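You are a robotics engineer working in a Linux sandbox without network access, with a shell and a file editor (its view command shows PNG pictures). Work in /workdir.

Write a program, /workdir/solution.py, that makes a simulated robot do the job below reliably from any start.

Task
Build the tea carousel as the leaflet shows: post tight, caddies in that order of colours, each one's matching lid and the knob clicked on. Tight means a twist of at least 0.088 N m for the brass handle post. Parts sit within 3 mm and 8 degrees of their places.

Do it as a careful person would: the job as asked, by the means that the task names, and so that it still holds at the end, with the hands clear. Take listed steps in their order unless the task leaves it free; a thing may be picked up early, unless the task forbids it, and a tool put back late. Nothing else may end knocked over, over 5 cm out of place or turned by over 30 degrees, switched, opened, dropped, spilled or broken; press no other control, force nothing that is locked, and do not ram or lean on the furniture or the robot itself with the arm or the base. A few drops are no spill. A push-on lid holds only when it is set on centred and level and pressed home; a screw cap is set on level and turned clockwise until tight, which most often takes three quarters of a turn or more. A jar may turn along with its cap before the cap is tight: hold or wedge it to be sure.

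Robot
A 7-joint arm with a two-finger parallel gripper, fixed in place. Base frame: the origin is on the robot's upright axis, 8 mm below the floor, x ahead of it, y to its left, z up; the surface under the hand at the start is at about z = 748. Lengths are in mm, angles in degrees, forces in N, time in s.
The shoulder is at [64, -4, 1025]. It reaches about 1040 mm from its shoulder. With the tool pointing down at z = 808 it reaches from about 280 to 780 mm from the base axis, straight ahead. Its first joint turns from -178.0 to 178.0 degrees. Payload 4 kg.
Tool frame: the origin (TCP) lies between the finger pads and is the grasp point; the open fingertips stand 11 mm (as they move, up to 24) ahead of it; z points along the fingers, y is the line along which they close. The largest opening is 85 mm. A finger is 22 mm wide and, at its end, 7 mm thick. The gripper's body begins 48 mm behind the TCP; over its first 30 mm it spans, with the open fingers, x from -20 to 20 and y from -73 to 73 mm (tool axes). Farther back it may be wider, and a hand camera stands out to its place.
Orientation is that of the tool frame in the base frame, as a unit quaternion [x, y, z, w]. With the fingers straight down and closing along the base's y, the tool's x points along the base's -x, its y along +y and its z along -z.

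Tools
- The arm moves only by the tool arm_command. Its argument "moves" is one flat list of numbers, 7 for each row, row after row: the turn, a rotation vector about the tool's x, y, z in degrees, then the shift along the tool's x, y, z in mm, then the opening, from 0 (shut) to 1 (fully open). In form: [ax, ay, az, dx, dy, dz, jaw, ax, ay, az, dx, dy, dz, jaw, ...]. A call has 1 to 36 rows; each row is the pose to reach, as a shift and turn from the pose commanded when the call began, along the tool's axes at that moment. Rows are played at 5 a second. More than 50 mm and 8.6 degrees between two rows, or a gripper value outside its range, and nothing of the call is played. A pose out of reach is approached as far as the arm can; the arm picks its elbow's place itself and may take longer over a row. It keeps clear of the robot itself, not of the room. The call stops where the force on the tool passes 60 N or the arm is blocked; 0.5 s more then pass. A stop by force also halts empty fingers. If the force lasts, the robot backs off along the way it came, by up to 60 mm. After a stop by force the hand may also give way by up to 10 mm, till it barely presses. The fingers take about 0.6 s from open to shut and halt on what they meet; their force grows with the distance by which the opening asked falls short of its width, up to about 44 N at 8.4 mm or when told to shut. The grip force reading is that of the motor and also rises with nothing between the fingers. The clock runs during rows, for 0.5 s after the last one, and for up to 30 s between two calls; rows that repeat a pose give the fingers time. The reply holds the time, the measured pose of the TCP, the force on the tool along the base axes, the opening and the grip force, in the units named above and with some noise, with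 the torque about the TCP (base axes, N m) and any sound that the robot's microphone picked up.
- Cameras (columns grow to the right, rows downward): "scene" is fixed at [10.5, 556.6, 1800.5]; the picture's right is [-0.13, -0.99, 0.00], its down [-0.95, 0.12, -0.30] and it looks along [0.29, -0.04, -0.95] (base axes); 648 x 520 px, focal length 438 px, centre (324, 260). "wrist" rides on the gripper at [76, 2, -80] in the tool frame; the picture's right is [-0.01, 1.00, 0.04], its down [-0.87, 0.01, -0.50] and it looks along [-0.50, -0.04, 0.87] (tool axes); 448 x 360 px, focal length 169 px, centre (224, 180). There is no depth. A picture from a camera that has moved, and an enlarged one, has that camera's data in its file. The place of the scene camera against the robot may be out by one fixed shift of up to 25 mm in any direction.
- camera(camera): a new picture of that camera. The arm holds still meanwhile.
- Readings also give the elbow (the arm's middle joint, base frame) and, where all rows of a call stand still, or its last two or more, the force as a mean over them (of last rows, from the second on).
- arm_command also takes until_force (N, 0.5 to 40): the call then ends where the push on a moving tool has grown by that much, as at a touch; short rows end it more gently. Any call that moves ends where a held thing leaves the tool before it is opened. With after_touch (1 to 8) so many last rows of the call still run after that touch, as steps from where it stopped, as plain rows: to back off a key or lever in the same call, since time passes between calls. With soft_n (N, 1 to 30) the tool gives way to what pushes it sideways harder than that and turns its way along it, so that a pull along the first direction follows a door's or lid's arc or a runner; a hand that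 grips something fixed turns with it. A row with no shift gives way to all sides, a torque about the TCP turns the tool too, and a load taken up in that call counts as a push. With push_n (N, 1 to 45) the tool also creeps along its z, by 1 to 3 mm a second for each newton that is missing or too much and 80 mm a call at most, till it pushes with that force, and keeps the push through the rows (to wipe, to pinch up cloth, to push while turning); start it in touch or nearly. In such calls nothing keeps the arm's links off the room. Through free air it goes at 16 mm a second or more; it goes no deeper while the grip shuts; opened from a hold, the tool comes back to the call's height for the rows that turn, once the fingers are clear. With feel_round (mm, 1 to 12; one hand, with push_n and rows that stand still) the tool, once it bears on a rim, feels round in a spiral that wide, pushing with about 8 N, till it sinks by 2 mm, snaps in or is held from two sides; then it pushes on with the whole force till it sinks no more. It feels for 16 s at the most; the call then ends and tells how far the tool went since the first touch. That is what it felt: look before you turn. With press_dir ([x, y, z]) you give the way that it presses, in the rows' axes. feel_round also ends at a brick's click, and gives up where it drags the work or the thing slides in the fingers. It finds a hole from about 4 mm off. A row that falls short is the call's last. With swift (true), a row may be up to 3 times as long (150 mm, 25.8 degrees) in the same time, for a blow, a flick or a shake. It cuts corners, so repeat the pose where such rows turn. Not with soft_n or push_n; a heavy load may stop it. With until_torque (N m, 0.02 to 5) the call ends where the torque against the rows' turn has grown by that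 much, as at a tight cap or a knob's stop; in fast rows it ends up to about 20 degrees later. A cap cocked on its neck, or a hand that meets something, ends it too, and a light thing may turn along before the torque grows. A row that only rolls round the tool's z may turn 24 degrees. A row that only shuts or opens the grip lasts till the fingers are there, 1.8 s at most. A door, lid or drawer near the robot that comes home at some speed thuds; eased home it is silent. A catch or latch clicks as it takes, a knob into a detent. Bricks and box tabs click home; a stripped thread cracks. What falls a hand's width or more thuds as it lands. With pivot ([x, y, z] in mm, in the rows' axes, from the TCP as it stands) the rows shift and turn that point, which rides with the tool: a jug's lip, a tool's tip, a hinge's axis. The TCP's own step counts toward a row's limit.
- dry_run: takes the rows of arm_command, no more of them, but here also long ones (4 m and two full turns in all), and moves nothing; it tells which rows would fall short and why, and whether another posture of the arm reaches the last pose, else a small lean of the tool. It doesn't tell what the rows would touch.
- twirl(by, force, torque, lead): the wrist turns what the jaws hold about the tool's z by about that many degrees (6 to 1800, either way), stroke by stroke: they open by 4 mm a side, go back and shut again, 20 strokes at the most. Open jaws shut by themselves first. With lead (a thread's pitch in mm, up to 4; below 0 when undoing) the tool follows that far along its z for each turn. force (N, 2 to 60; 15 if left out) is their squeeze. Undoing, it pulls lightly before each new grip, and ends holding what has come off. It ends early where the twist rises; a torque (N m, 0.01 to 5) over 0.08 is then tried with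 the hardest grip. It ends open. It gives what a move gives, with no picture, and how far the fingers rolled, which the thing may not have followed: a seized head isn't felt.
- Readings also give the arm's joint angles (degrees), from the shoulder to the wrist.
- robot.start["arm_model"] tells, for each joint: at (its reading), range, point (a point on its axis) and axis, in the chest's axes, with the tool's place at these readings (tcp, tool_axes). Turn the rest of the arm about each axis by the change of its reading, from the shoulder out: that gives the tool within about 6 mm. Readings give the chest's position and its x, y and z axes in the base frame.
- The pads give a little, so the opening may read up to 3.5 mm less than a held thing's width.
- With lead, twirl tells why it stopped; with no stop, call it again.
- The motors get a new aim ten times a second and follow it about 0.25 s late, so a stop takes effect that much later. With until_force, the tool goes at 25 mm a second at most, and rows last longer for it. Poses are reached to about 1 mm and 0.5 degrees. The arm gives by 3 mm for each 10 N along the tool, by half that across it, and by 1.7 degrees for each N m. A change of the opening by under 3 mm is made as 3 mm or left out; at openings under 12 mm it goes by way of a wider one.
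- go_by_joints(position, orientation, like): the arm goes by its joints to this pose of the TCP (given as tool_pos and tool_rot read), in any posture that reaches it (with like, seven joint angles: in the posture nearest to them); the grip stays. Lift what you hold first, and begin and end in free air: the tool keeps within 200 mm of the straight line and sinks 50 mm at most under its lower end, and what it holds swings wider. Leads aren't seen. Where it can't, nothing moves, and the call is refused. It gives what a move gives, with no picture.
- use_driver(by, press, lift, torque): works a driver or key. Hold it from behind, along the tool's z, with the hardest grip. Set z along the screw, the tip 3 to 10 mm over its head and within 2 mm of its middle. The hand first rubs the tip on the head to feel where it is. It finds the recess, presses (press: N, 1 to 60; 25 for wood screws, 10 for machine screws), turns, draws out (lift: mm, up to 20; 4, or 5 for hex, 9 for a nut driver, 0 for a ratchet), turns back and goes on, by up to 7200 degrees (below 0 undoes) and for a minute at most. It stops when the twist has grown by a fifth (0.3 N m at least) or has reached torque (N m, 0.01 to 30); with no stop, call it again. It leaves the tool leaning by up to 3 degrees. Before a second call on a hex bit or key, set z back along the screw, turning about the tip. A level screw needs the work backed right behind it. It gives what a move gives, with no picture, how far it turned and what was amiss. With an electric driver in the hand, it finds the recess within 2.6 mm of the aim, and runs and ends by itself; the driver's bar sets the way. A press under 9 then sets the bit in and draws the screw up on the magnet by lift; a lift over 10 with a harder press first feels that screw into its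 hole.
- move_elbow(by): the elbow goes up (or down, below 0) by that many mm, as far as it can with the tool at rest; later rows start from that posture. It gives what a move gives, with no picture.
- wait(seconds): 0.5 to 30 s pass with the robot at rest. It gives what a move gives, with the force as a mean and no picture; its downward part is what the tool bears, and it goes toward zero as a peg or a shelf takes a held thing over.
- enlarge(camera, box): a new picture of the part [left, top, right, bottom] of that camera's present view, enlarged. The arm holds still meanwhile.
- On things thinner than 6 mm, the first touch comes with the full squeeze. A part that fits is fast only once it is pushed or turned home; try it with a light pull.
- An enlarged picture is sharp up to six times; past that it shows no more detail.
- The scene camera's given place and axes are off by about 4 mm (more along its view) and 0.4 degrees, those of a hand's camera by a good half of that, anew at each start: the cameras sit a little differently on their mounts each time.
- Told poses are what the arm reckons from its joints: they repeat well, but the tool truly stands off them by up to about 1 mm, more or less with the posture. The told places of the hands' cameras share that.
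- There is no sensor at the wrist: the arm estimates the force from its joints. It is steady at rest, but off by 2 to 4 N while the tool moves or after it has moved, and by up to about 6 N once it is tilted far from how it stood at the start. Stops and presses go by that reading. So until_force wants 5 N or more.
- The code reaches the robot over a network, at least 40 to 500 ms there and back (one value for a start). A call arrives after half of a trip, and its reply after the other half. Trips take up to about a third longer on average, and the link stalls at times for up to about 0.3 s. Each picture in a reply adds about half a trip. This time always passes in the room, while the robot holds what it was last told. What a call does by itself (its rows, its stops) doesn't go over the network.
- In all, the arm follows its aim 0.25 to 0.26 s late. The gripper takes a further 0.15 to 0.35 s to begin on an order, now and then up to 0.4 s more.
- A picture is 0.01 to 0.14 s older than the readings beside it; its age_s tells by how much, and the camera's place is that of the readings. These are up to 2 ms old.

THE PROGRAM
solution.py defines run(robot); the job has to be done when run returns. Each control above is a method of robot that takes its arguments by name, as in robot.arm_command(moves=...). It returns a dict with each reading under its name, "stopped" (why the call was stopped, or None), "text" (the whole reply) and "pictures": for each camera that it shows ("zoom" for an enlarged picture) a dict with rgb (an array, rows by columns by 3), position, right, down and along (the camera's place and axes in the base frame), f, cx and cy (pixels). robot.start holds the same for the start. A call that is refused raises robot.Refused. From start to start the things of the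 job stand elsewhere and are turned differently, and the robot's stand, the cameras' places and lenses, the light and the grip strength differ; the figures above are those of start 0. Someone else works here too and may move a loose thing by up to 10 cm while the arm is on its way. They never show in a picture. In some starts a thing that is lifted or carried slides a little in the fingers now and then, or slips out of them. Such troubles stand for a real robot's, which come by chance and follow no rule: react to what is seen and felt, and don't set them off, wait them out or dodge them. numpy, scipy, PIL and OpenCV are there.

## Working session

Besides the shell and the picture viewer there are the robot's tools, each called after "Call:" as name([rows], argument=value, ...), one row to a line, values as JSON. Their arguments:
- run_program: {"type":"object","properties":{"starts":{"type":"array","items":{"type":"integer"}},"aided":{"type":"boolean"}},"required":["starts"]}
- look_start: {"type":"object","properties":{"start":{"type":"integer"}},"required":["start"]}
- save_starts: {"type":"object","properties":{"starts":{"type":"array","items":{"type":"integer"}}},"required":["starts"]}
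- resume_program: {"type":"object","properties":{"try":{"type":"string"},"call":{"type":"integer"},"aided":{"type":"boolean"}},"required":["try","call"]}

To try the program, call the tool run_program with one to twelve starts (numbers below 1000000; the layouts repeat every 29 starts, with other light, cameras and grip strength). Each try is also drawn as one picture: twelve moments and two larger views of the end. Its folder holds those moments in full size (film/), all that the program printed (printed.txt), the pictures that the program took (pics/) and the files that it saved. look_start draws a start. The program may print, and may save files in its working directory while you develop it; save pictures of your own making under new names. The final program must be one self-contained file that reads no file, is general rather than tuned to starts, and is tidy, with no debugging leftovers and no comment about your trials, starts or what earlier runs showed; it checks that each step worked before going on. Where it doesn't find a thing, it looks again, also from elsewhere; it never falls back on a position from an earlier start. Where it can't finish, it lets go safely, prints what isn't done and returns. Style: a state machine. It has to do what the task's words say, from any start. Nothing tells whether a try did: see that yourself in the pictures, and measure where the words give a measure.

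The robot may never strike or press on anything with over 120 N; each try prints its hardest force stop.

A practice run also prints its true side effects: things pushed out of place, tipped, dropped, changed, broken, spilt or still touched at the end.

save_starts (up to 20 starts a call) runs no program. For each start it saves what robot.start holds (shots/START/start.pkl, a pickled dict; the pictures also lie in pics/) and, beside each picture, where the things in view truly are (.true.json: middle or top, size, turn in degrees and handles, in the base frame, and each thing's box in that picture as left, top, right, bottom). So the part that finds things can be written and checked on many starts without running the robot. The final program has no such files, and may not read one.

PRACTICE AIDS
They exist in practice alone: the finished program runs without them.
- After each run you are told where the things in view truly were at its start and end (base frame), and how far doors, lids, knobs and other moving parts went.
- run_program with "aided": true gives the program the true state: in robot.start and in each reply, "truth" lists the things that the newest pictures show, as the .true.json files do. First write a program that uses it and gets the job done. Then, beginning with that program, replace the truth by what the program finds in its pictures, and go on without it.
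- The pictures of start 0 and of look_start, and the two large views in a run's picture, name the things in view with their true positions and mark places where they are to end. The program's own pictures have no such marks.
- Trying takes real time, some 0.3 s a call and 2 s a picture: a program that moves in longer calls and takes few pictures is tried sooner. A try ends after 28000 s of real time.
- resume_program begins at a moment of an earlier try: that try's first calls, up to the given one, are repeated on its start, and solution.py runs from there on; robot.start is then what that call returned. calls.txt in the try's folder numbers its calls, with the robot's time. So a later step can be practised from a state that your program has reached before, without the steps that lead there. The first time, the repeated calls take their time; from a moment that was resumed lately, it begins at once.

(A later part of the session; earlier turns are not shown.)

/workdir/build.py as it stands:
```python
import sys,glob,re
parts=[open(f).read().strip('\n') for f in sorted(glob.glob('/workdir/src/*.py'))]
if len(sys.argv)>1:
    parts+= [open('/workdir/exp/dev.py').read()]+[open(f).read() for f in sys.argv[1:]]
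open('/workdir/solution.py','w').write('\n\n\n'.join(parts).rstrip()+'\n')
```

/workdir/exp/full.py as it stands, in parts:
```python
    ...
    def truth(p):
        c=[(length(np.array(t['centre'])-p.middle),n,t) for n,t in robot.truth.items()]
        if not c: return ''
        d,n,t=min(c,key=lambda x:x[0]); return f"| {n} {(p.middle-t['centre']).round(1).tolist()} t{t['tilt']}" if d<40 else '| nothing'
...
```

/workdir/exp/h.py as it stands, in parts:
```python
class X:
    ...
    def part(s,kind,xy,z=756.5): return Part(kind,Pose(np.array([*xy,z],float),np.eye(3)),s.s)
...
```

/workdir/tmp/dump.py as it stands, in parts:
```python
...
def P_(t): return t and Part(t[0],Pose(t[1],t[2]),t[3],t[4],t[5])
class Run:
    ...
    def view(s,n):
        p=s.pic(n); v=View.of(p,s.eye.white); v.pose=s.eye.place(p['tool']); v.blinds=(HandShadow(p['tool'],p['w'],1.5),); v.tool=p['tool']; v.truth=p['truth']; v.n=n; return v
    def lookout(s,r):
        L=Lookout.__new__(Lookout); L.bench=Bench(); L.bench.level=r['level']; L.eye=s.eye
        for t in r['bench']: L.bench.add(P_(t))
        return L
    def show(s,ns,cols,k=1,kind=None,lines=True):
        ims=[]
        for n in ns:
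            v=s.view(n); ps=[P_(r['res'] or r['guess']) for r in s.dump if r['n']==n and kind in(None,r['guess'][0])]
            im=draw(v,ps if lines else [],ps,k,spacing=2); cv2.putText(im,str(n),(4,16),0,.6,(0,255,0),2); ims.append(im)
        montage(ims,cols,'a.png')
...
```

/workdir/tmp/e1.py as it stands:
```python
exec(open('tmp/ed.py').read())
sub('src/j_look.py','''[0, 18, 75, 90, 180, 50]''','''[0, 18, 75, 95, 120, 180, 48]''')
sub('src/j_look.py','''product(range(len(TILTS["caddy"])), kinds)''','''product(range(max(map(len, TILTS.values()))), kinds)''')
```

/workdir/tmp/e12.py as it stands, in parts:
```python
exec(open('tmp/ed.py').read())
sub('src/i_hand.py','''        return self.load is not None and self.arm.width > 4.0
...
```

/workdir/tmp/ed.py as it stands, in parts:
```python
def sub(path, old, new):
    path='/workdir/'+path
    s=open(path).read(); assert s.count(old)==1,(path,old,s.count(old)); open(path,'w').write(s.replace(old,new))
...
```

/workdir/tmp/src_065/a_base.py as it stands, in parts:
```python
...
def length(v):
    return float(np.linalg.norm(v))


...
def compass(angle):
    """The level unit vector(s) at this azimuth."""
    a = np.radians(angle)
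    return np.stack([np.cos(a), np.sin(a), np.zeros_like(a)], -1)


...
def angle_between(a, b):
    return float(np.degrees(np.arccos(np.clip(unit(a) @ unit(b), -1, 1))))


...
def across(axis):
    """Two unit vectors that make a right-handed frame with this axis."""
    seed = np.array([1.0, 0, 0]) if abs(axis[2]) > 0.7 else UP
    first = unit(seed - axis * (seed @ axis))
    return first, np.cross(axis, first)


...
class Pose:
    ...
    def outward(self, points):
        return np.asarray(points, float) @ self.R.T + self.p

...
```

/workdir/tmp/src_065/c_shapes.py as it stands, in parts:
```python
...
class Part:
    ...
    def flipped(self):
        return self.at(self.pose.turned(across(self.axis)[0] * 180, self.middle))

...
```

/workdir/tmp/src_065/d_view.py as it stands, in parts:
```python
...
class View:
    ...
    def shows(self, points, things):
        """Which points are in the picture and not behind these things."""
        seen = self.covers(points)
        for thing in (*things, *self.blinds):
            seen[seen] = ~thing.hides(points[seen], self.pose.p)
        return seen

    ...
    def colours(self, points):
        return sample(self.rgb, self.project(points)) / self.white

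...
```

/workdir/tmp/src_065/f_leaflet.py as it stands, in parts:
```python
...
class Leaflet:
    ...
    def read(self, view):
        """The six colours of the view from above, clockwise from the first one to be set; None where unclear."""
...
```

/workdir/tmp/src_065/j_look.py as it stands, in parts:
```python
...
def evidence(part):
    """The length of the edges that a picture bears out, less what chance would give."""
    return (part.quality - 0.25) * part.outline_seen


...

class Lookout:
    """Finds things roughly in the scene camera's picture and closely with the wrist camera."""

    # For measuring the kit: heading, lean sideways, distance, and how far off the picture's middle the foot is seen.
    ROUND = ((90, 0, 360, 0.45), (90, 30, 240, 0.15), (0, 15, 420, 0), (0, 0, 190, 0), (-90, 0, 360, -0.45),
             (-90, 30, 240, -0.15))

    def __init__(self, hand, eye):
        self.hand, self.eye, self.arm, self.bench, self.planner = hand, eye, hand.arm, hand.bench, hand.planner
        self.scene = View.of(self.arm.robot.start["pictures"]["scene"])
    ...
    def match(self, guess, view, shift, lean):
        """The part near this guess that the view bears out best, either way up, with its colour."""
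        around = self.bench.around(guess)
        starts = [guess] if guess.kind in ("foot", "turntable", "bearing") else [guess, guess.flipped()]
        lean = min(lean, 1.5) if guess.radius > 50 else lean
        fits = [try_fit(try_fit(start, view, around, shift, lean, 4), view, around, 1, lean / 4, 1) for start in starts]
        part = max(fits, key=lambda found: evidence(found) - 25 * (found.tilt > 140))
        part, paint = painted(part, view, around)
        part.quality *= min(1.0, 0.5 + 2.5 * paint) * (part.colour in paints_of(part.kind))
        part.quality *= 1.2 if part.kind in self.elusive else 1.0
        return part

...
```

View /workdir/tmp/a.png

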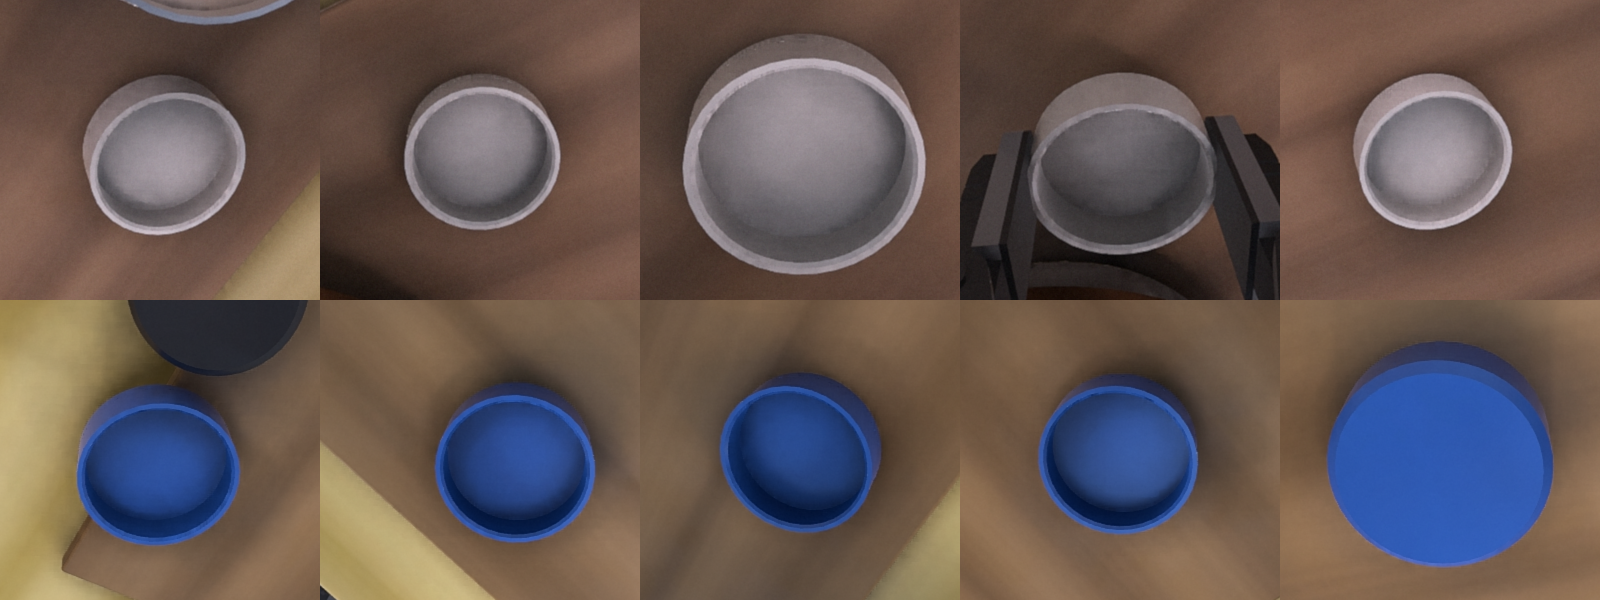

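```bash
cd /workdir/tmp && export OMP_NUM_THREADS=1 && cat > fl2.py <<'E'
exec(open('/workdir/tmp/dump.py').read())
def rings(part,view,others):
    face=part.top if (view.pose.p-part.middle)@part.axis>0 else part.pose.p
    a,b=across(part.axis); out=compass(np.arange(0,360,10.))@np.array([a,b,part.axis]); res=[]
    for r in (5,17.5):
        pts=face+out*r*part.size; ok=view.shows(pts,others); res.append(np.where(ok,view.colours(pts).mean(1),np.nan))
    return res
rows=[]
for d in sorted(glob.glob('/workdir/runs/0[3-6][0-9]_start*/dump.pkl')):
    name=d.split('/')[-2]
    if name[:3] not in ('037','039','054','060','065'): continue
    try: R=Run(name)
    except Exception as e: continue
    for r in R.dump:
        p=P_(r['res'])
        if r['what']!='id' or not p or p.kind!='lid' or p.quality<0.3: continue
        v=R.view(r['n']); t=[t for n,t in v.truth.items() if n.endswith('lid') and length(np.array(t['centre'])-p.middle)<8]
        if not t: continue
        m,e=rings(p,v,[o for o in map(P_,r['bench']) if length(o.middle-p.middle)>10])
        slant=angle_between(v.pose.p-p.middle,p.axis)
        rows.append((name,r['n'],p.colour,t[0]['tilt'],p.tilt,slant,m,e))
pickle.dump(rows,open('fl.pkl','wb')); print(len(rows))
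E
time python3 fl2.py; cat > fl3.py <<'E'
import pickle,numpy as np
rows=pickle.load(open('fl.pkl','rb'))
def f1(m,e): return np.nanmedian(e)/np.nanmedian(m)
def f2(m,e): return np.nanpercentile(e,15)/np.nanmedian(m)
for r in rows:
    if r[3]>30: print(r[:3],r[3],round(r[4]),round(r[5]),round(f1(*r[6:]),2),round(f2(*r[6:]),2))
up=[r for r in rows if r[3]<=30]
for f in (f1,f2):
    for c in ('red','yellow','green','blue','white','black'):
        v=np.array([f(*r[6:]) for r in up if r[2]==c]); print(c,len(v),np.percentile(v,[0,2,10,50,90,100]).round(2))
E
python3 fl3.py; cat > fl.py <<'E'
exec(open('/workdir/tmp/dump.py').read())
Run('065_start2012').show([44,90,94,435,457,582,622,1007],4)
E
python3 fl.py; cat ../src/d_zfind.py | sed -n 1,60p
```

```text
274
('065_start2013', 747, 'white') 180 180 149 0.68 0.58
('065_start2013', 749, 'white') 180 0 23 0.62 0.56
('065_start2013', 788, 'white') 180 180 151 0.72 0.57
('065_start2013', 790, 'white') 180 0 23 0.63 0.53
('065_start2013', 843, 'white') 180 180 150 0.77 0.58
('065_start2013', 845, 'white') 180 0 23 0.61 0.55
('065_start2013', 902, 'white') 180 0 31 0.78 0.65
('065_start2013', 957, 'white') 180 180 150 0.73 0.54
('065_start2013', 959, 'white') 180 0 23 0.59 0.54
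('065_start2013', 1018, 'white') 180 0 32 0.77 0.65
('065_start2013', 1076, 'white') 180 0 23 0.64 0.53
('065_start2013', 1133, 'white') 180 0 30 0.76 0.64
('065_start2016', 642, 'blue') 180 0 29 0.6 0.51
('065_start2016', 681, 'blue') 180 0 29 0.58 0.49
('065_start2016', 739, 'blue') 180 180 158 0.61 0.35
('065_start2016', 741, 'blue') 180 0 29 0.59 0.39
('065_start2016', 791, 'blue') 180 0 29 0.6 0.51
('065_start2016', 842, 'blue') 180 0 29 0.59 0.5
('065_start2016', 905, 'blue') 180 0 29 0.61 0.5
('065_start2016', 963, 'blue') 180 180 152 0.62 0.48
('065_start2016', 965, 'blue') 180 180 158 0.63 0.3
('065_start2016', 1001, 'blue') 90 90 63 1.05 0.91
('065_start2016', 1003, 'black') 90 90 79 0.99 0.89
red 52 [0.97 0.97 0.98 1.   1.01 1.12]
yellow 46 [0.97 0.97 0.99 1.   1.02 1.02]
green 53 [0.97 0.98 0.99 1.   1.02 1.04]
blue 57 [0.98 0.98 0.99 1.   1.01 1.03]
white 43 [0.97 0.97 0.99 1.   1.02 1.03]

# ---------------------------------------------------------------- finding parts in a picture

def tint(colours):
    """Lightness and two hues, scaled so that 1 is a usual difference between pictures of one paint."""
    return np.log(np.asarray(colours) + 0.06) @ np.array([[1.1, 6.0, 3.0], [1.4, -6.0, 3.0], [0.6, 0.0, -6.0]])


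def mismatch(colours, paints):
    """How far colours are from the nearest of these paints, be it lit or shaded."""
    tints, miss = tint(colours), np.inf
    for paint, light in product(np.reshape(list(paints), (-1, 3)), LIGHTS):
        model = tint(paint * light)
        richer = unit(model * [0, 1, 1]) * (length(model[1:]) > 3)
        miss = np.minimum(miss, np.sum((tints - model) ** 2, -1) - 0.85 * np.maximum((tints - model) @ richer, 0) ** 2)
    return np.sqrt(miss)


def likeness(colours, paints):
    """How well (0 to 1) colours pass for one of these paints."""
    return np.exp(-mismatch(colours, paints) ** 2 / 4.0)


def grid(middle, reach, step):
    """Level places round middle, as rows (y) by columns (x)."""
    x, y = np.meshgrid(*[np.arange(-reach, reach + step / 2, step)] * 2)
    return middle + np.dstack([x, y, np.zeros_like(x)])


def silhouettes(view, things, places):
    """Which places of a grid lie within the outlines of these things, as the view shows them."""
    mask = np.zeros(places.shape[:2], np.uint8)
    corner, step = places[0, 0], places[0, 1, 0] - places[0, 0, 0]
    for thing in things:
        cells = (view.ground(view.project(thing.hull()), corner[2]) - corner)[:, :2] / step
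        if np.abs(cells).max() < 5000:
            cv2.fillConvexPoly(mask, cv2.convexHull(np.round(cells).astype(np.int32)), 1)
    return mask > 0


def postures(part, tilts):
    """The part at the origin in each way that it may rest at these tilts."""
    if part.kind == "turntable":
        return [part.at(Pose(np.zeros(3), turn(UP * yaw))) for yaw in np.arange(0.0, 60.0, 5.0)]
    counts = [max(1, round((60 if part.kind == "post" else 30) * np.sin(np.radians(tilt)))) for tilt in tilts]
    return [part.resting(turn(hinge * tilt) @ UP, np.zeros(3))
            for tilt, count in zip(tilts, counts) for hinge in compass(np.arange(count) * 360.0 / count)]


def overlap(a, b):
    """Whether two loose parts could not both be where they are said to be."""
    for one, other in ((a, b), (b, a)):
        x, y, z = one.pose.inward(other.middle + 0.6 * (other.hull() - other.middle)).T
        if np.any((np.hypot(x, y) < one.radius) & (z > -4) & (z < one.height + 4)):
            return True
    return False


def painted(part, view, others=()):
    """The part with the colour that it shows best, and how well (0 to 1); no colour where too little of it shows."""
real	0m9.246s
user	0m7.786s
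sys	0m0.300s
Traceback (most recent call last):
  File "/workdir/tmp/fl3.py", line 10, in <module>
    v=np.array([f(*r[6:]) for r in up if r[2]==c]); print(c,len(v),np.percentile(v,[0,2,10,50,90,100]).round(2))
                                                                   ~~~~~~~~~~~~~^^^^^^^^^^^^^^^^^^^^^^
IndexError: index -1 is out of bounds for axis 0 with size 0
```

View /workdir/tmp/a.png

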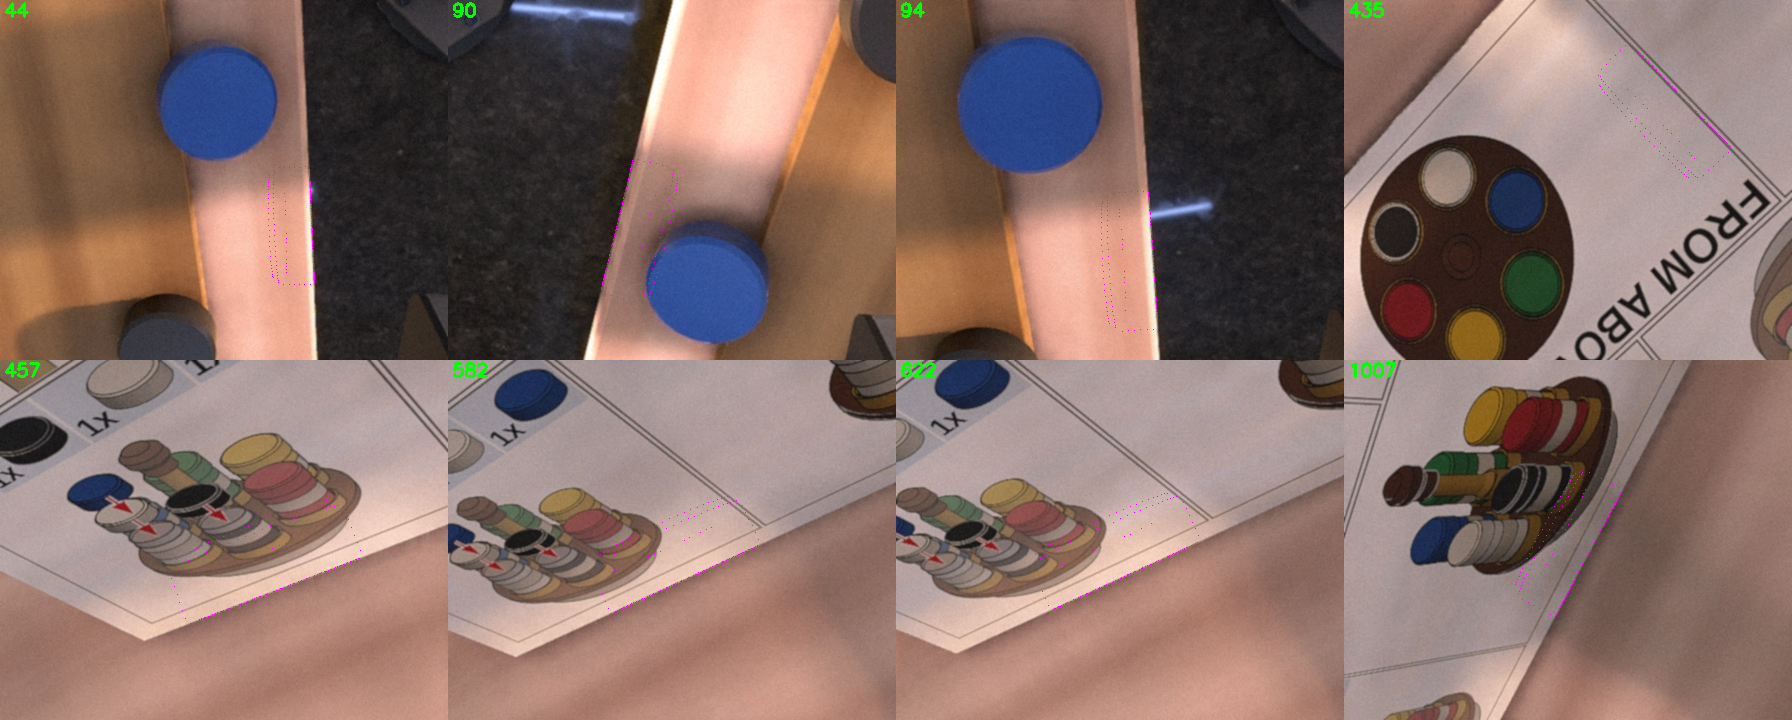

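```bash
cd /workdir && export OMP_NUM_THREADS=1 && cat > tmp/e13.py <<'E'
exec(open('tmp/ed.py').read())
sub('src/j_look.py','''class Lookout:
''','''def shows_hollow(part, view):
    """Whether the part is a lid with its mouth toward the camera, and the picture shows the shade inside its wall."""
    if part.kind != "lid" or angle_between(view.pose.p - part.pose.p, part.axis) < 130:
        return False
    circle = compass(np.arange(0.0, 360.0, 10.0)) * part.size
    middle, by_wall = (np.median(view.colours(part.pose.outward(circle * radius)).mean(1)) for radius in (5, 17.5))
    return bool(by_wall < 0.87 * middle)


def seen_edge_on(part, view):
    """Whether the part is a lid whose rim looks like a line, so that any straight edge would pass for it."""
    return part.kind == "lid" and abs(angle_between(view.pose.p - part.pose.p, part.axis) - 90) < 3


class Lookout:
''')
sub('src/j_look.py','''evidence(found) - 25 * (found.tilt > 140))
''','''evidence(found) - 25 * (found.tilt > 140) + 45 * shows_hollow(found, view))
''')
sub('src/j_look.py','''        part.quality *= 1.2 if part.kind in self.elusive else 1.0
''','''        part.quality *= 0.55 if seen_edge_on(part, view) else 1.2 if part.kind in self.elusive else 1.0
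''')
E
python3 tmp/e13.py; cd tmp; cat > fl4.py <<'E'
exec(open('/workdir/tmp/dump.py').read())
from collections import Counter
C=Counter(); blk=[]
names=[d.split('/')[-2] for d in sorted(glob.glob('/workdir/runs/0[3-6][0-9]_start*/dump.pkl')) if d.split('/')[-2][:3] in ('037','039','054','060','065')]
for name in names[int(sys.argv[1])::2]:
    R=Run(name)
    for r in R.dump:
        p=P_(r['res'])
        if r['what']!='id' or not p or p.kind!='lid' or p.quality<0.43: continue
        v=R.view(r['n']); t=[t for n,t in v.truth.items() if n.endswith('lid') and length(np.array(t['centre'])-p.middle)<8]
        L=R.lookout(r); L.elusive=set()
        if not t and p.tilt>40:
            C['phantom',seen_edge_on(p,v)]+=1
            if not seen_edge_on(p,v): print('phantom',name,r['n'],p.colour,round(p.tilt),round(p.quality,2),round(angle_between(v.pose.p-p.pose.p,p.axis)))
            continue
        q=L.match(replace(p,colour=''),v,(2.5,2.5,4),7)
        true=t[0]['tilt'] if t else -1
        C[true>140,true==-1,q.tilt>140]+=1
        if (true>140)!=(q.tilt>140): print('WRONG',name,r['n'],p.colour,true,round(q.tilt))
        if true<40 and p.tilt<40 and shows_hollow(p.flipped(),v): print('false hollow',name,r['n'],p.colour,round(p.quality,2))
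print(C)
E
(python3 fl4.py 0 > o0.txt 2>&1 & python3 fl4.py 1 > o1.txt 2>&1; wait); cat o0.txt o1.txt
```

```text
Counter({('phantom', True): 131, (False, False, False): 120, (False, True, False): 28})
phantom 054_start57 146 black 178 0.46 123
phantom 054_start57 148 black 178 0.6 125
false hollow 054_start57 1037 black 0.55
false hollow 065_start2013 725 white 0.61
Counter({(False, False, False): 133, (False, True, False): 29, (True, False, True): 21, ('phantom', True): 8, ('phantom', False): 2})
```

```bash
cd /workdir && python3 build.py && python3 tmp/lint.py; cp solution.py tmp/final_e.py; rm -rf tmp/src_066; cp -r src tmp/src_066; python3 build.py exp/full.py exp/stress.py
```

```text
undefined run {'setback'}
2562 lines
```

Call:
run_program(starts=[2013,2017,2019,2021,2023,2024,2025,2026,2027,2028], aided=true)

```text
start 2013: the program ran to its end; ended at 1564 s after 579 calls; force stops 0; side effects: tea green on the floor; picture: runs/066_start2013/film.png
truly, at the start (base frame, mm): marble carousel foot middle [291.0, 530.0, 787.0], turned -63.0 degrees; steel bearing middle [-1.0, 624.0, 747.0], turned -69.0 degrees; wooden turntable middle [191.0, 692.0, 765.0], turned 43.0 degrees; green tea caddy middle [509.0, 168.0, 765.0], turned 60.0 degrees; yellow tea caddy middle [555.0, 418.0, 773.0], turned 118.0 degrees; red tea caddy middle [490.0, 481.0, 773.0], turned -62.0 degrees; blue tea caddy middle [601.0, 336.0, 773.0], turned -94.0 degrees; white tea caddy middle [158.0, 503.0, 773.0], turned -64.0 degrees; black tea caddy middle [214.0, 349.0, 769.0], turned 110.0 degrees; brass handle post middle [206.0, 447.0, 754.0], turned 165.0 degrees; wooden knob middle [76.0, 539.0, 758.0], turned -31.0 degrees; green caddy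 lid middle [404.0, 311.0, 750.0], turned -121.0 degrees; yellow caddy lid middle [395.0, 199.0, 750.0], turned -161.0 degrees; red caddy lid middle [375.0, 388.0, 750.0], turned -33.0 degrees; blue caddy lid middle [310.0, 293.0, 750.0], turned -104.0 degrees; white caddy lid middle [505.0, 298.0, 750.0], turned 76.0 degrees
truly, at the end (base frame, mm): wooden turntable middle [291.0, 532.0, 794.0], turned -65.0 degrees; green tea caddy middle [-83.0, 357.0, 25.0], turned 106.0 degrees; yellow tea caddy middle [228.0, 539.0, 810.0], turned 157.0 degrees; red tea caddy middle [254.0, 481.0, 810.0], turned -158.0 degrees; blue tea caddy middle [601.0, 337.0, 773.0], turned -94.0 degrees; white tea caddy middle [158.0, 503.0, 773.0], turned -64.0 degrees; black tea caddy middle [214.0, 349.0, 769.0], turned 110.0 degrees; brass handle post middle [292.0, 532.0, 859.0], turned 92.0 degrees; wooden knob middle [292.0, 532.0, 905.0], turned 18.0 degrees; green caddy lid middle [404.0, 311.0, 750.0], turned -121.0 degrees; yellow caddy lid middle [395.0, 199.0, 750.0], turned -161.0 degrees; red caddy lid middle [375.0, 388.0, 750.0], turned -33.0 degrees; blue caddy lid middle [310.0, 293.0, 750.0], turned -104.0 degrees; white caddy lid middle [505.0, 298.0, 750.0], turned 76.0 degrees; black caddy lid middle [571.0, 240.0, 742.0], turned 22.0 degrees
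Colours, clockwise from above: red, yellow, green, black, white, blue
The post took a twist of 0.48 N m.
Setback in MOUNT (green caddy): stopped in row 7: the held thing left the tool; the commanded pose is now the measured one
TEST DROP green caddy 75
Setback in PUT_ASIDE (green caddy): test: it left the tool
Not done: green caddy, black caddy, white caddy, blue caddy, red lid, yellow lid, green lid, black lid, white lid, blue lid

start 2017: the program ran to its end; ended at 1950 s after 875 calls; force stops 0; side effects: none; picture: runs/066_start2017/film.png
truly, at the start (base frame, mm): marble carousel foot middle [285.0, 555.0, 784.0], turned 35.0 degrees; steel bearing middle [73.0, 651.0, 748.0], turned 62.0 degrees; wooden turntable middle [169.0, 736.0, 764.0], turned -96.0 degrees; green tea caddy middle [610.0, 268.0, 756.0], turned 36.0 degrees; yellow tea caddy middle [536.0, 391.0, 772.0], turned -36.0 degrees; blue tea caddy middle [419.0, 504.0, 772.0], turned 66.0 degrees; red tea caddy middle [409.0, 252.0, 772.0], turned -109.0 degrees; white tea caddy middle [264.0, 416.0, 772.0], turned 17.0 degrees; black tea caddy middle [411.0, 597.0, 772.0], turned -11.0 degrees; brass handle post middle [133.0, 580.0, 781.0], turned -7.0 degrees; wooden knob middle [152.0, 511.0, 758.0], turned -16.0 degrees; green caddy lid middle [484.0, 546.0, 751.0], turned -128.0 degrees; yellow caddy lid middle [540.0, 190.0, 743.0], turned 175.0 degrees; blue caddy lid middle [566.0, 501.0, 750.0], turned 22.0 degrees; red caddy lid middle [623.0, 370.0, 751.0], turned -110.0 degrees; white caddy lid middle [483.0, 145.0, 743.0], turned -38.0 degrees
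truly, at the end (base frame, mm): wooden turntable middle [285.0, 559.0, 790.0], turned -109.0 degrees; green tea caddy middle [247.0, 603.0, 805.0], turned -132.0 degrees; yellow tea caddy middle [228.0, 548.0, 805.0], turned 18.0 degrees; blue tea caddy middle [266.0, 504.0, 805.0], turned 168.0 degrees; red tea caddy middle [323.0, 515.0, 805.0], turned 66.0 degrees; white tea caddy middle [342.0, 570.0, 805.0], turned -104.0 degrees; black tea caddy middle [304.0, 614.0, 805.0], turned -114.0 degrees; brass handle post middle [285.0, 558.0, 849.0], turned -22.0 degrees; wooden knob middle [285.0, 558.0, 892.0], turned -24.0 degrees; green caddy lid middle [247.0, 603.0, 831.0], turned 12.0 degrees; yellow caddy lid middle [228.0, 548.0, 831.0], turned -147.0 degrees; blue caddy lid middle [266.0, 504.0, 831.0], turned 158.0 degrees; red caddy lid middle [323.0, 515.0, 831.0], turned 45.0 degrees; white caddy lid middle [342.0, 570.0, 831.0], turned 52.0 degrees; black caddy lid middle [304.0, 614.0, 831.0], turned -141.0 degrees; tea carousel board middle [322.0, 530.0, 740.0], turned -47.0 degrees
Colours, clockwise from above: blue, yellow, green, black, white, red
The post took a twist of 0.27 N m.
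TEST DROP black caddy 72
Setback in MOUNT (black caddy): test: it left the tool
TEST DROP blue lid 176
Setback in MOUNT (blue lid): test: it left the tool
TEST DROP white lid 36
Setback in MOUNT (white lid): test: it left the tool
The carousel is built.

start 2019: the program ran to its end; ended at 2415 s after 909 calls; force stops 0; side effects: none; picture: runs/066_start2019/film.png
truly, at the start (base frame, mm): marble carousel foot middle [334.0, 560.0, 802.0], turned -49.0 degrees; steel bearing middle [65.0, 662.0, 761.0], turned 147.0 degrees; wooden turntable middle [186.0, 784.0, 780.0], turned 71.0 degrees; red tea caddy middle [504.0, 297.0, 788.0], turned 134.0 degrees; yellow tea caddy middle [525.0, 478.0, 788.0], turned -105.0 degrees; green tea caddy middle [449.0, 498.0, 788.0], turned 6.0 degrees; blue tea caddy middle [656.0, 361.0, 771.0], turned -142.0 degrees; white tea caddy middle [467.0, 629.0, 788.0], turned -142.0 degrees; black tea caddy middle [548.0, 603.0, 786.0], turned -128.0 degrees; brass handle post middle [291.0, 430.0, 769.0], turned 142.0 degrees; wooden knob middle [224.0, 489.0, 773.0], turned -118.0 degrees; red caddy lid middle [361.0, 696.0, 765.0], turned 5.0 degrees; yellow caddy lid middle [419.0, 362.0, 765.0], turned -59.0 degrees; green caddy lid middle [489.0, 194.0, 756.0], turned 36.0 degrees; blue caddy lid middle [343.0, 367.0, 765.0], turned -56.0 degrees; white caddy lid middle [382.0, 298.0, 765.0], turned 121.0 degrees
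truly, at the end (base frame, mm): wooden turntable middle [333.0, 564.0, 809.0], turned 82.0 degrees; red tea caddy middle [384.0, 523.0, 826.0], turned -47.0 degrees; yellow tea caddy middle [394.0, 588.0, 826.0], turned 148.0 degrees; green tea caddy middle [343.0, 628.0, 826.0], turned -24.0 degrees; blue tea caddy middle [282.0, 604.0, 826.0], turned 44.0 degrees; white tea caddy middle [273.0, 540.0, 826.0], turned -169.0 degrees; black tea caddy middle [324.0, 500.0, 826.0], turned 41.0 degrees; brass handle post middle [333.0, 564.0, 875.0], turned -50.0 degrees; wooden knob middle [333.0, 564.0, 922.0], turned 117.0 degrees; red caddy lid middle [384.0, 523.0, 855.0], turned -75.0 degrees; yellow caddy lid middle [394.0, 588.0, 855.0], turned -96.0 degrees; green caddy lid middle [343.0, 628.0, 855.0], turned 27.0 degrees; blue caddy lid middle [282.0, 604.0, 855.0], turned 103.0 degrees; white caddy lid middle [273.0, 540.0, 855.0], turned 159.0 degrees; black caddy lid middle [324.0, 500.0, 855.0], turned 67.0 degrees; tea carousel board middle [307.0, 579.0, 753.0], turned -46.0 degrees
Colours, clockwise from above: green, yellow, red, black, white, blue
TEST DROP bearing 79
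Setback in MOUNT (bearing): test: it left the tool
TEST DROP bearing 78
Setback in MOUNT (bearing): test: it left the tool
The post took a twist of 0.42 N m.
TEST DROP knob 112
Setback in MOUNT (knob): test: it left the tool
The carousel is built.

start 2021: the program ran to its end; ended at 2170 s after 916 calls; force stops 0; side effects: none; picture: runs/066_start2021/film.png
truly, at the start (base frame, mm): marble carousel foot middle [612.0, 375.0, 785.0], turned 29.0 degrees; steel bearing middle [395.0, 613.0, 743.0], turned -23.0 degrees; wooden turntable middle [536.0, 565.0, 763.0], turned -34.0 degrees; green tea caddy middle [537.0, -31.0, 763.0], turned -93.0 degrees; yellow tea caddy middle [650.0, 141.0, 771.0], turned -167.0 degrees; red tea caddy middle [487.0, 207.0, 771.0], turned 144.0 degrees; blue tea caddy middle [427.0, 141.0, 771.0], turned 7.0 degrees; white tea caddy middle [695.0, 234.0, 771.0], turned -146.0 degrees; black tea caddy middle [688.0, 73.0, 771.0], turned -125.0 degrees; brass handle post middle [425.0, 442.0, 752.0], turned -88.0 degrees; wooden knob middle [357.0, 554.0, 756.0], turned 44.0 degrees; green caddy lid middle [550.0, 266.0, 747.0], turned -101.0 degrees; yellow caddy lid middle [620.0, -13.0, 739.0], turned -14.0 degrees; red caddy lid middle [379.0, 314.0, 747.0], turned -162.0 degrees; blue caddy lid middle [447.0, 14.0, 745.0], turned 0.0 degrees; white caddy lid middle [420.0, 204.0, 747.0], turned 172.0 degrees
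truly, at the end (base frame, mm): wooden turntable middle [618.0, 379.0, 793.0], turned 71.0 degrees; green tea caddy middle [662.0, 329.0, 810.0], turned -105.0 degrees; yellow tea caddy middle [684.0, 391.0, 810.0], turned 151.0 degrees; red tea caddy middle [641.0, 442.0, 810.0], turned -32.0 degrees; blue tea caddy middle [574.0, 429.0, 810.0], turned 167.0 degrees; white tea caddy middle [553.0, 367.0, 810.0], turned 70.0 degrees; black tea caddy middle [597.0, 316.0, 810.0], turned 29.0 degrees; brass handle post middle [618.0, 380.0, 860.0], turned -159.0 degrees; wooden knob middle [618.0, 380.0, 909.0], turned -113.0 degrees; green caddy lid middle [662.0, 329.0, 840.0], turned -13.0 degrees; yellow caddy lid middle [684.0, 391.0, 840.0], turned 60.0 degrees; red caddy lid middle [641.0, 442.0, 840.0], turned -106.0 degrees; blue caddy lid middle [574.0, 429.0, 840.0], turned -137.0 degrees; white caddy lid middle [553.0, 367.0, 840.0], turned 153.0 degrees; black caddy lid middle [597.0, 316.0, 840.0], turned -175.0 degrees; tea carousel board middle [535.0, 357.0, 735.0], turned -85.0 degrees
Colours, clockwise from above: red, yellow, green, black, white, blue
TEST DROP bearing 109
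Setback in MOUNT (bearing): test: it left the tool
The post took a twist of 0.42 N m.
Setback in PICK (yellow caddy): the yellow caddy is not where it was expected
TEST DROP black lid 73
Setback in MOUNT (black lid): test: it left the tool
TEST DROP black lid 121
Setback in MOUNT (black lid): test: it left the tool
The carousel is built.

start 2023: the program ran to its end; ended at 2648 s after 1131 calls; force stops 0; side effects: none; picture: runs/066_start2023/film.png
truly, at the start (base frame, mm): marble carousel foot middle [255.0, 632.0, 790.0], turned -33.0 degrees; steel bearing middle [-87.0, 684.0, 753.0], turned -122.0 degrees; wooden turntable middle [92.0, 835.0, 770.0], turned -19.0 degrees; green tea caddy middle [381.0, 243.0, 769.0], turned 110.0 degrees; yellow tea caddy middle [473.0, 438.0, 778.0], turned -106.0 degrees; blue tea caddy middle [404.0, 592.0, 778.0], turned -149.0 degrees; red tea caddy middle [528.0, 510.0, 778.0], turned 164.0 degrees; white tea caddy middle [410.0, 403.0, 778.0], turned -145.0 degrees; black tea caddy middle [587.0, 421.0, 769.0], turned -68.0 degrees; brass handle post middle [4.0, 572.0, 756.0], turned -86.0 degrees; wooden knob middle [96.0, 563.0, 764.0], turned 15.0 degrees; green caddy lid middle [294.0, 524.0, 757.0], turned -161.0 degrees; yellow caddy lid middle [191.0, 475.0, 757.0], turned 73.0 degrees; blue caddy lid middle [369.0, 462.0, 757.0], turned -119.0 degrees; red caddy lid middle [540.0, 362.0, 748.0], turned 164.0 degrees; white caddy lid middle [184.0, 426.0, 753.0], turned 136.0 degrees
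truly, at the end (base frame, mm): wooden turntable middle [255.0, 637.0, 797.0], turned 52.0 degrees; green tea caddy middle [313.0, 628.0, 812.0], turned 160.0 degrees; yellow tea caddy middle [292.0, 683.0, 812.0], turned 31.0 degrees; blue tea caddy middle [234.0, 691.0, 812.0], turned -147.0 degrees; red tea caddy middle [196.0, 644.0, 812.0], turned 102.0 degrees; white tea caddy middle [219.0, 590.0, 812.0], turned -19.0 degrees; black tea caddy middle [278.0, 582.0, 812.0], turned 133.0 degrees; brass handle post middle [255.0, 637.0, 856.0], turned 120.0 degrees; wooden knob middle [255.0, 637.0, 900.0], turned -35.0 degrees; green caddy lid middle [313.0, 628.0, 838.0], turned 102.0 degrees; yellow caddy lid middle [292.0, 683.0, 838.0], turned 175.0 degrees; blue caddy lid middle [234.0, 691.0, 838.0], turned 78.0 degrees; red caddy lid middle [196.0, 644.0, 838.0], turned 37.0 degrees; white caddy lid middle [219.0, 590.0, 838.0], turned -64.0 degrees; black caddy lid middle [278.0, 582.0, 838.0], turned -90.0 degrees; tea carousel board middle [223.0, 610.0, 745.0], turned -40.0 degrees
Colours, clockwise from above: blue, yellow, green, black, white, red
The post took a twist of 0.34 N m.
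TEST DROP red caddy 134
Setback in MOUNT (red caddy): test: it left the tool
TEST DROP blue lid 89
Setback in MOUNT (blue lid): test: it left the tool
TEST DROP blue lid 103
Setback in MOUNT (blue lid): test: it left the tool
Setback in PICK (red lid): the fingers did not get hold of the red lid
The carousel is built.

start 2024: the program ran to its end; ended at 2242 s after 871 calls; force stops 0; side effects: tea green lid on the floor; picture: runs/066_start2024/film.png
truly, at the start (base frame, mm): marble carousel foot middle [268.0, 579.0, 799.0], turned -44.0 degrees; steel bearing middle [-79.0, 772.0, 757.0], turned -172.0 degrees; wooden turntable middle [153.0, 785.0, 778.0], turned 179.0 degrees; green tea caddy middle [246.0, 382.0, 786.0], turned 80.0 degrees; yellow tea caddy middle [588.0, 359.0, 777.0], turned 108.0 degrees; blue tea caddy middle [366.0, 550.0, 786.0], turned 127.0 degrees; red tea caddy middle [404.0, 433.0, 786.0], turned 173.0 degrees; white tea caddy middle [331.0, 754.0, 769.0], turned 129.0 degrees; black tea caddy middle [465.0, 244.0, 777.0], turned 26.0 degrees; brass handle post middle [7.0, 647.0, 767.0], turned -72.0 degrees; wooden knob middle [66.0, 677.0, 772.0], turned 92.0 degrees; green caddy lid middle [114.0, 531.0, 764.0], turned 150.0 degrees; yellow caddy lid middle [403.0, 192.0, 755.0], turned 111.0 degrees; blue caddy lid middle [159.0, 448.0, 764.0], turned 34.0 degrees; red caddy lid middle [481.0, 539.0, 762.0], turned 37.0 degrees; white caddy lid middle [521.0, 426.0, 764.0], turned 110.0 degrees
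truly, at the end (base frame, mm): wooden turntable middle [270.0, 580.0, 805.0], turned 137.0 degrees; green tea caddy middle [284.0, 640.0, 821.0], turned -7.0 degrees; yellow tea caddy middle [224.0, 621.0, 821.0], turned 83.0 degrees; blue tea caddy middle [211.0, 563.0, 821.0], turned 159.0 degrees; red tea caddy middle [256.0, 521.0, 821.0], turned -34.0 degrees; white tea caddy middle [315.0, 540.0, 821.0], turned -156.0 degrees; black tea caddy middle [328.0, 598.0, 821.0], turned -168.0 degrees; brass handle post middle [269.0, 581.0, 867.0], turned -155.0 degrees; wooden knob middle [269.0, 581.0, 912.0], turned 109.0 degrees; green caddy lid middle [-241.0, 418.0, 15.0], turned -124.0 degrees; yellow caddy lid middle [224.0, 621.0, 848.0], turned 118.0 degrees; blue caddy lid middle [211.0, 563.0, 848.0], turned 37.0 degrees; red caddy lid middle [482.0, 540.0, 761.0], turned 36.0 degrees; white caddy lid middle [521.0, 426.0, 764.0], turned 110.0 degrees; black caddy lid middle [546.0, 302.0, 755.0], turned -53.0 degrees
Colours, clockwise from above: blue, yellow, green, black, white, red
Setback in PICK (blue caddy): the blue caddy is not where it was expected
TEST DROP post 67
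Setback in PUT_ASIDE (post): test: it left the tool
The post took a twist of 0.38 N m.
TEST DROP yellow caddy 77
Setback in MOUNT (yellow caddy): test: it left the tool
TEST DROP black caddy 110
Setback in MOUNT (black caddy): test: it left the tool
Not done: green lid, black lid, white lid, red lid

start 2025: the simulator could not run this start; take another

start 2026: the program ran to its end; ended at 605 s after 289 calls; force stops 0; side effects: tea post on the floor; picture: runs/066_start2026/film.png
truly, at the start (base frame, mm): marble carousel foot middle [311.0, 664.0, 787.0], turned -59.0 degrees; steel bearing middle [-11.0, 787.0, 749.0], turned 65.0 degrees; wooden turntable middle [191.0, 819.0, 766.0], turned 8.0 degrees; blue tea caddy middle [457.0, 572.0, 774.0], turned -162.0 degrees; yellow tea caddy middle [519.0, 503.0, 774.0], turned -134.0 degrees; green tea caddy middle [568.0, 344.0, 765.0], turned -32.0 degrees; red tea caddy middle [502.0, 417.0, 774.0], turned 179.0 degrees; white tea caddy middle [438.0, 485.0, 774.0], turned 139.0 degrees; black tea caddy middle [407.0, 727.0, 774.0], turned 138.0 degrees; brass handle post middle [98.0, 607.0, 747.0], turned -129.0 degrees; wooden knob middle [151.0, 635.0, 760.0], turned -88.0 degrees; blue caddy lid middle [327.0, 441.0, 752.0], turned -83.0 degrees; yellow caddy lid middle [367.0, 317.0, 752.0], turned -116.0 degrees; green caddy lid middle [373.0, 482.0, 752.0], turned -144.0 degrees; red caddy lid middle [386.0, 406.0, 752.0], turned -65.0 degrees; white caddy lid middle [656.0, 426.0, 744.0], turned 19.0 degrees
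truly, at the end (base frame, mm): marble carousel foot middle [298.0, 632.0, 787.0], turned -59.0 degrees; wooden turntable middle [298.0, 632.0, 794.0], turned -23.0 degrees; blue tea caddy middle [457.0, 572.0, 774.0], turned -162.0 degrees; yellow tea caddy middle [519.0, 503.0, 774.0], turned -134.0 degrees; green tea caddy middle [568.0, 344.0, 765.0], turned -32.0 degrees; red tea caddy middle [502.0, 417.0, 774.0], turned 179.0 degrees; white tea caddy middle [438.0, 485.0, 774.0], turned 139.0 degrees; black tea caddy middle [407.0, 727.0, 774.0], turned 138.0 degrees; brass handle post middle [-647.0, 875.0, 7.0], turned 34.0 degrees; wooden knob middle [151.0, 635.0, 760.0], turned -88.0 degrees; blue caddy lid middle [327.0, 441.0, 752.0], turned -83.0 degrees; yellow caddy lid middle [367.0, 317.0, 752.0], turned -116.0 degrees; green caddy lid middle [373.0, 482.0, 752.0], turned -144.0 degrees; red caddy lid middle [386.0, 406.0, 752.0], turned -65.0 degrees; white caddy lid middle [656.0, 426.0, 744.0], turned 19.0 degrees; black caddy lid middle [247.0, 499.0, 752.0], turned -14.0 degrees
Colours, clockwise from above: green, yellow, blue, black, white, red
Setback in PICK (post): the fingers met something beside the post
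Setback in PUT_ASIDE (post): stopped in row 8: the held thing left the tool; the commanded pose is now the measured one
Not done: post, knob, green caddy, yellow caddy, blue caddy, black caddy, white caddy, red caddy, green lid, yellow lid, blue lid, black lid, white lid, red lid

start 2027: the program ran to its end; ended at 2185 s after 866 calls; force stops 0; side effects: none; picture: runs/066_start2027/film.png
truly, at the start (base frame, mm): marble carousel foot middle [240.0, 656.0, 786.0], turned -63.0 degrees; steel bearing middle [-107.0, 760.0, 744.0], turned 83.0 degrees; wooden turntable middle [87.0, 824.0, 763.0], turned 131.0 degrees; red tea caddy middle [563.0, 420.0, 763.0], turned 106.0 degrees; yellow tea caddy middle [351.0, 487.0, 772.0], turned -177.0 degrees; green tea caddy middle [466.0, 387.0, 763.0], turned -171.0 degrees; blue tea caddy middle [252.0, 367.0, 772.0], turned -108.0 degrees; white tea caddy middle [442.0, 499.0, 772.0], turned 90.0 degrees; black tea caddy middle [424.0, 696.0, 754.0], turned -47.0 degrees; brass handle post middle [133.0, 572.0, 752.0], turned -89.0 degrees; wooden knob middle [-16.0, 651.0, 756.0], turned -50.0 degrees; red caddy lid middle [418.0, 320.0, 739.0], turned -67.0 degrees; yellow caddy lid middle [356.0, 234.0, 739.0], turned 132.0 degrees; green caddy lid middle [255.0, 461.0, 748.0], turned -37.0 degrees; blue caddy lid middle [412.0, 575.0, 748.0], turned 56.0 degrees; white caddy lid middle [300.0, 556.0, 748.0], turned 134.0 degrees
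truly, at the end (base frame, mm): wooden turntable middle [241.0, 660.0, 793.0], turned 3.0 degrees; red tea caddy middle [308.0, 662.0, 810.0], turned -108.0 degrees; yellow tea caddy middle [272.0, 719.0, 810.0], turned -131.0 degrees; green tea caddy middle [206.0, 716.0, 810.0], turned -66.0 degrees; blue tea caddy middle [174.0, 657.0, 810.0], turned -94.0 degrees; white tea caddy middle [211.0, 601.0, 810.0], turned 172.0 degrees; black tea caddy middle [278.0, 603.0, 810.0], turned 128.0 degrees; brass handle post middle [240.0, 660.0, 861.0], turned 160.0 degrees; wooden knob middle [240.0, 660.0, 910.0], turned 37.0 degrees; red caddy lid middle [308.0, 662.0, 840.0], turned 148.0 degrees; yellow caddy lid middle [272.0, 719.0, 840.0], turned -134.0 degrees; green caddy lid middle [206.0, 716.0, 840.0], turned -79.0 degrees; blue caddy lid middle [174.0, 657.0, 840.0], turned -104.0 degrees; white caddy lid middle [211.0, 601.0, 840.0], turned -176.0 degrees; black caddy lid middle [278.0, 603.0, 840.0], turned -39.0 degrees; tea carousel board middle [204.0, 631.0, 735.0], turned -49.0 degrees
Colours, clockwise from above: green, yellow, red, black, white, blue
TEST DROP bearing 109
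Setback in MOUNT (bearing): test: it left the tool
TEST DROP post 78
Setback in MOUNT (post): test: it left the tool
The post took a twist of 0.34 N m.
TEST DROP red caddy 75
Setback in MOUNT (red caddy): test: it left the tool
The carousel is built.

start 2028: the program ran to its end; ended at 2845 s after 999 calls; force stops 0; side effects: none; picture: runs/066_start2028/film.png
truly, at the start (base frame, mm): marble carousel foot middle [344.0, 600.0, 787.0], turned -44.0 degrees; steel bearing middle [95.0, 710.0, 749.0], turned 53.0 degrees; wooden turntable middle [236.0, 796.0, 767.0], turned -122.0 degrees; blue tea caddy middle [583.0, 303.0, 765.0], turned -175.0 degrees; yellow tea caddy middle [481.0, 575.0, 774.0], turned -169.0 degrees; red tea caddy middle [512.0, 437.0, 774.0], turned -21.0 degrees; green tea caddy middle [414.0, 405.0, 774.0], turned -97.0 degrees; white tea caddy middle [500.0, 249.0, 765.0], turned 117.0 degrees; black tea caddy middle [370.0, 490.0, 774.0], turned 133.0 degrees; brass handle post middle [451.0, 674.0, 757.0], turned 76.0 degrees; wooden knob middle [436.0, 790.0, 755.0], turned 18.0 degrees; blue caddy lid middle [408.0, 316.0, 753.0], turned 52.0 degrees; yellow caddy lid middle [239.0, 492.0, 753.0], turned -113.0 degrees; red caddy lid middle [361.0, 431.0, 753.0], turned 33.0 degrees; green caddy lid middle [372.0, 361.0, 753.0], turned 45.0 degrees; white caddy lid middle [503.0, 345.0, 753.0], turned 118.0 degrees
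truly, at the end (base frame, mm): wooden turntable middle [347.0, 604.0, 793.0], turned 161.0 degrees; blue tea caddy middle [402.0, 585.0, 809.0], turned -150.0 degrees; yellow tea caddy middle [392.0, 642.0, 809.0], turned 17.0 degrees; red tea caddy middle [336.0, 661.0, 809.0], turned -57.0 degrees; green tea caddy middle [291.0, 623.0, 809.0], turned 61.0 degrees; white tea caddy middle [302.0, 566.0, 809.0], turned 151.0 degrees; black tea caddy middle [358.0, 547.0, 809.0], turned 123.0 degrees; brass handle post middle [346.0, 604.0, 853.0], turned -14.0 degrees; wooden knob middle [346.0, 604.0, 897.0], turned -140.0 degrees; blue caddy lid middle [402.0, 585.0, 835.0], turned -129.0 degrees; yellow caddy lid middle [392.0, 642.0, 835.0], turned 170.0 degrees; red caddy lid middle [336.0, 661.0, 835.0], turned -162.0 degrees; green caddy lid middle [291.0, 623.0, 835.0], turned -136.0 degrees; white caddy lid middle [302.0, 566.0, 835.0], turned 117.0 degrees; black caddy lid middle [358.0, 547.0, 835.0], turned -91.0 degrees; tea carousel board middle [340.0, 602.0, 741.0], turned -50.0 degrees
Colours, clockwise from above: red, yellow, blue, black, white, green
TEST DROP post 78
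Setback in PUT_ASIDE (post): test: it left the tool
The post took a twist of 0.41 N m.
TEST DROP white caddy 104
Setback in MOUNT (white caddy): test: it left the tool
TEST DROP black lid 114
Setback in MOUNT (black lid): test: it left the tool
The carousel is built.
```

```bash
cd /workdir && python3 build.py && cmp solution.py tmp/final_e.py && echo same; python3 tmp/lint.py; wc solution.py; grep -n -i -E "truth|open\(|pickle|stress|debug" solution.py | head -20
```

```text
same
undefined run {'setback'}
2562 lines
  2561  14439 126216 solution.py
```

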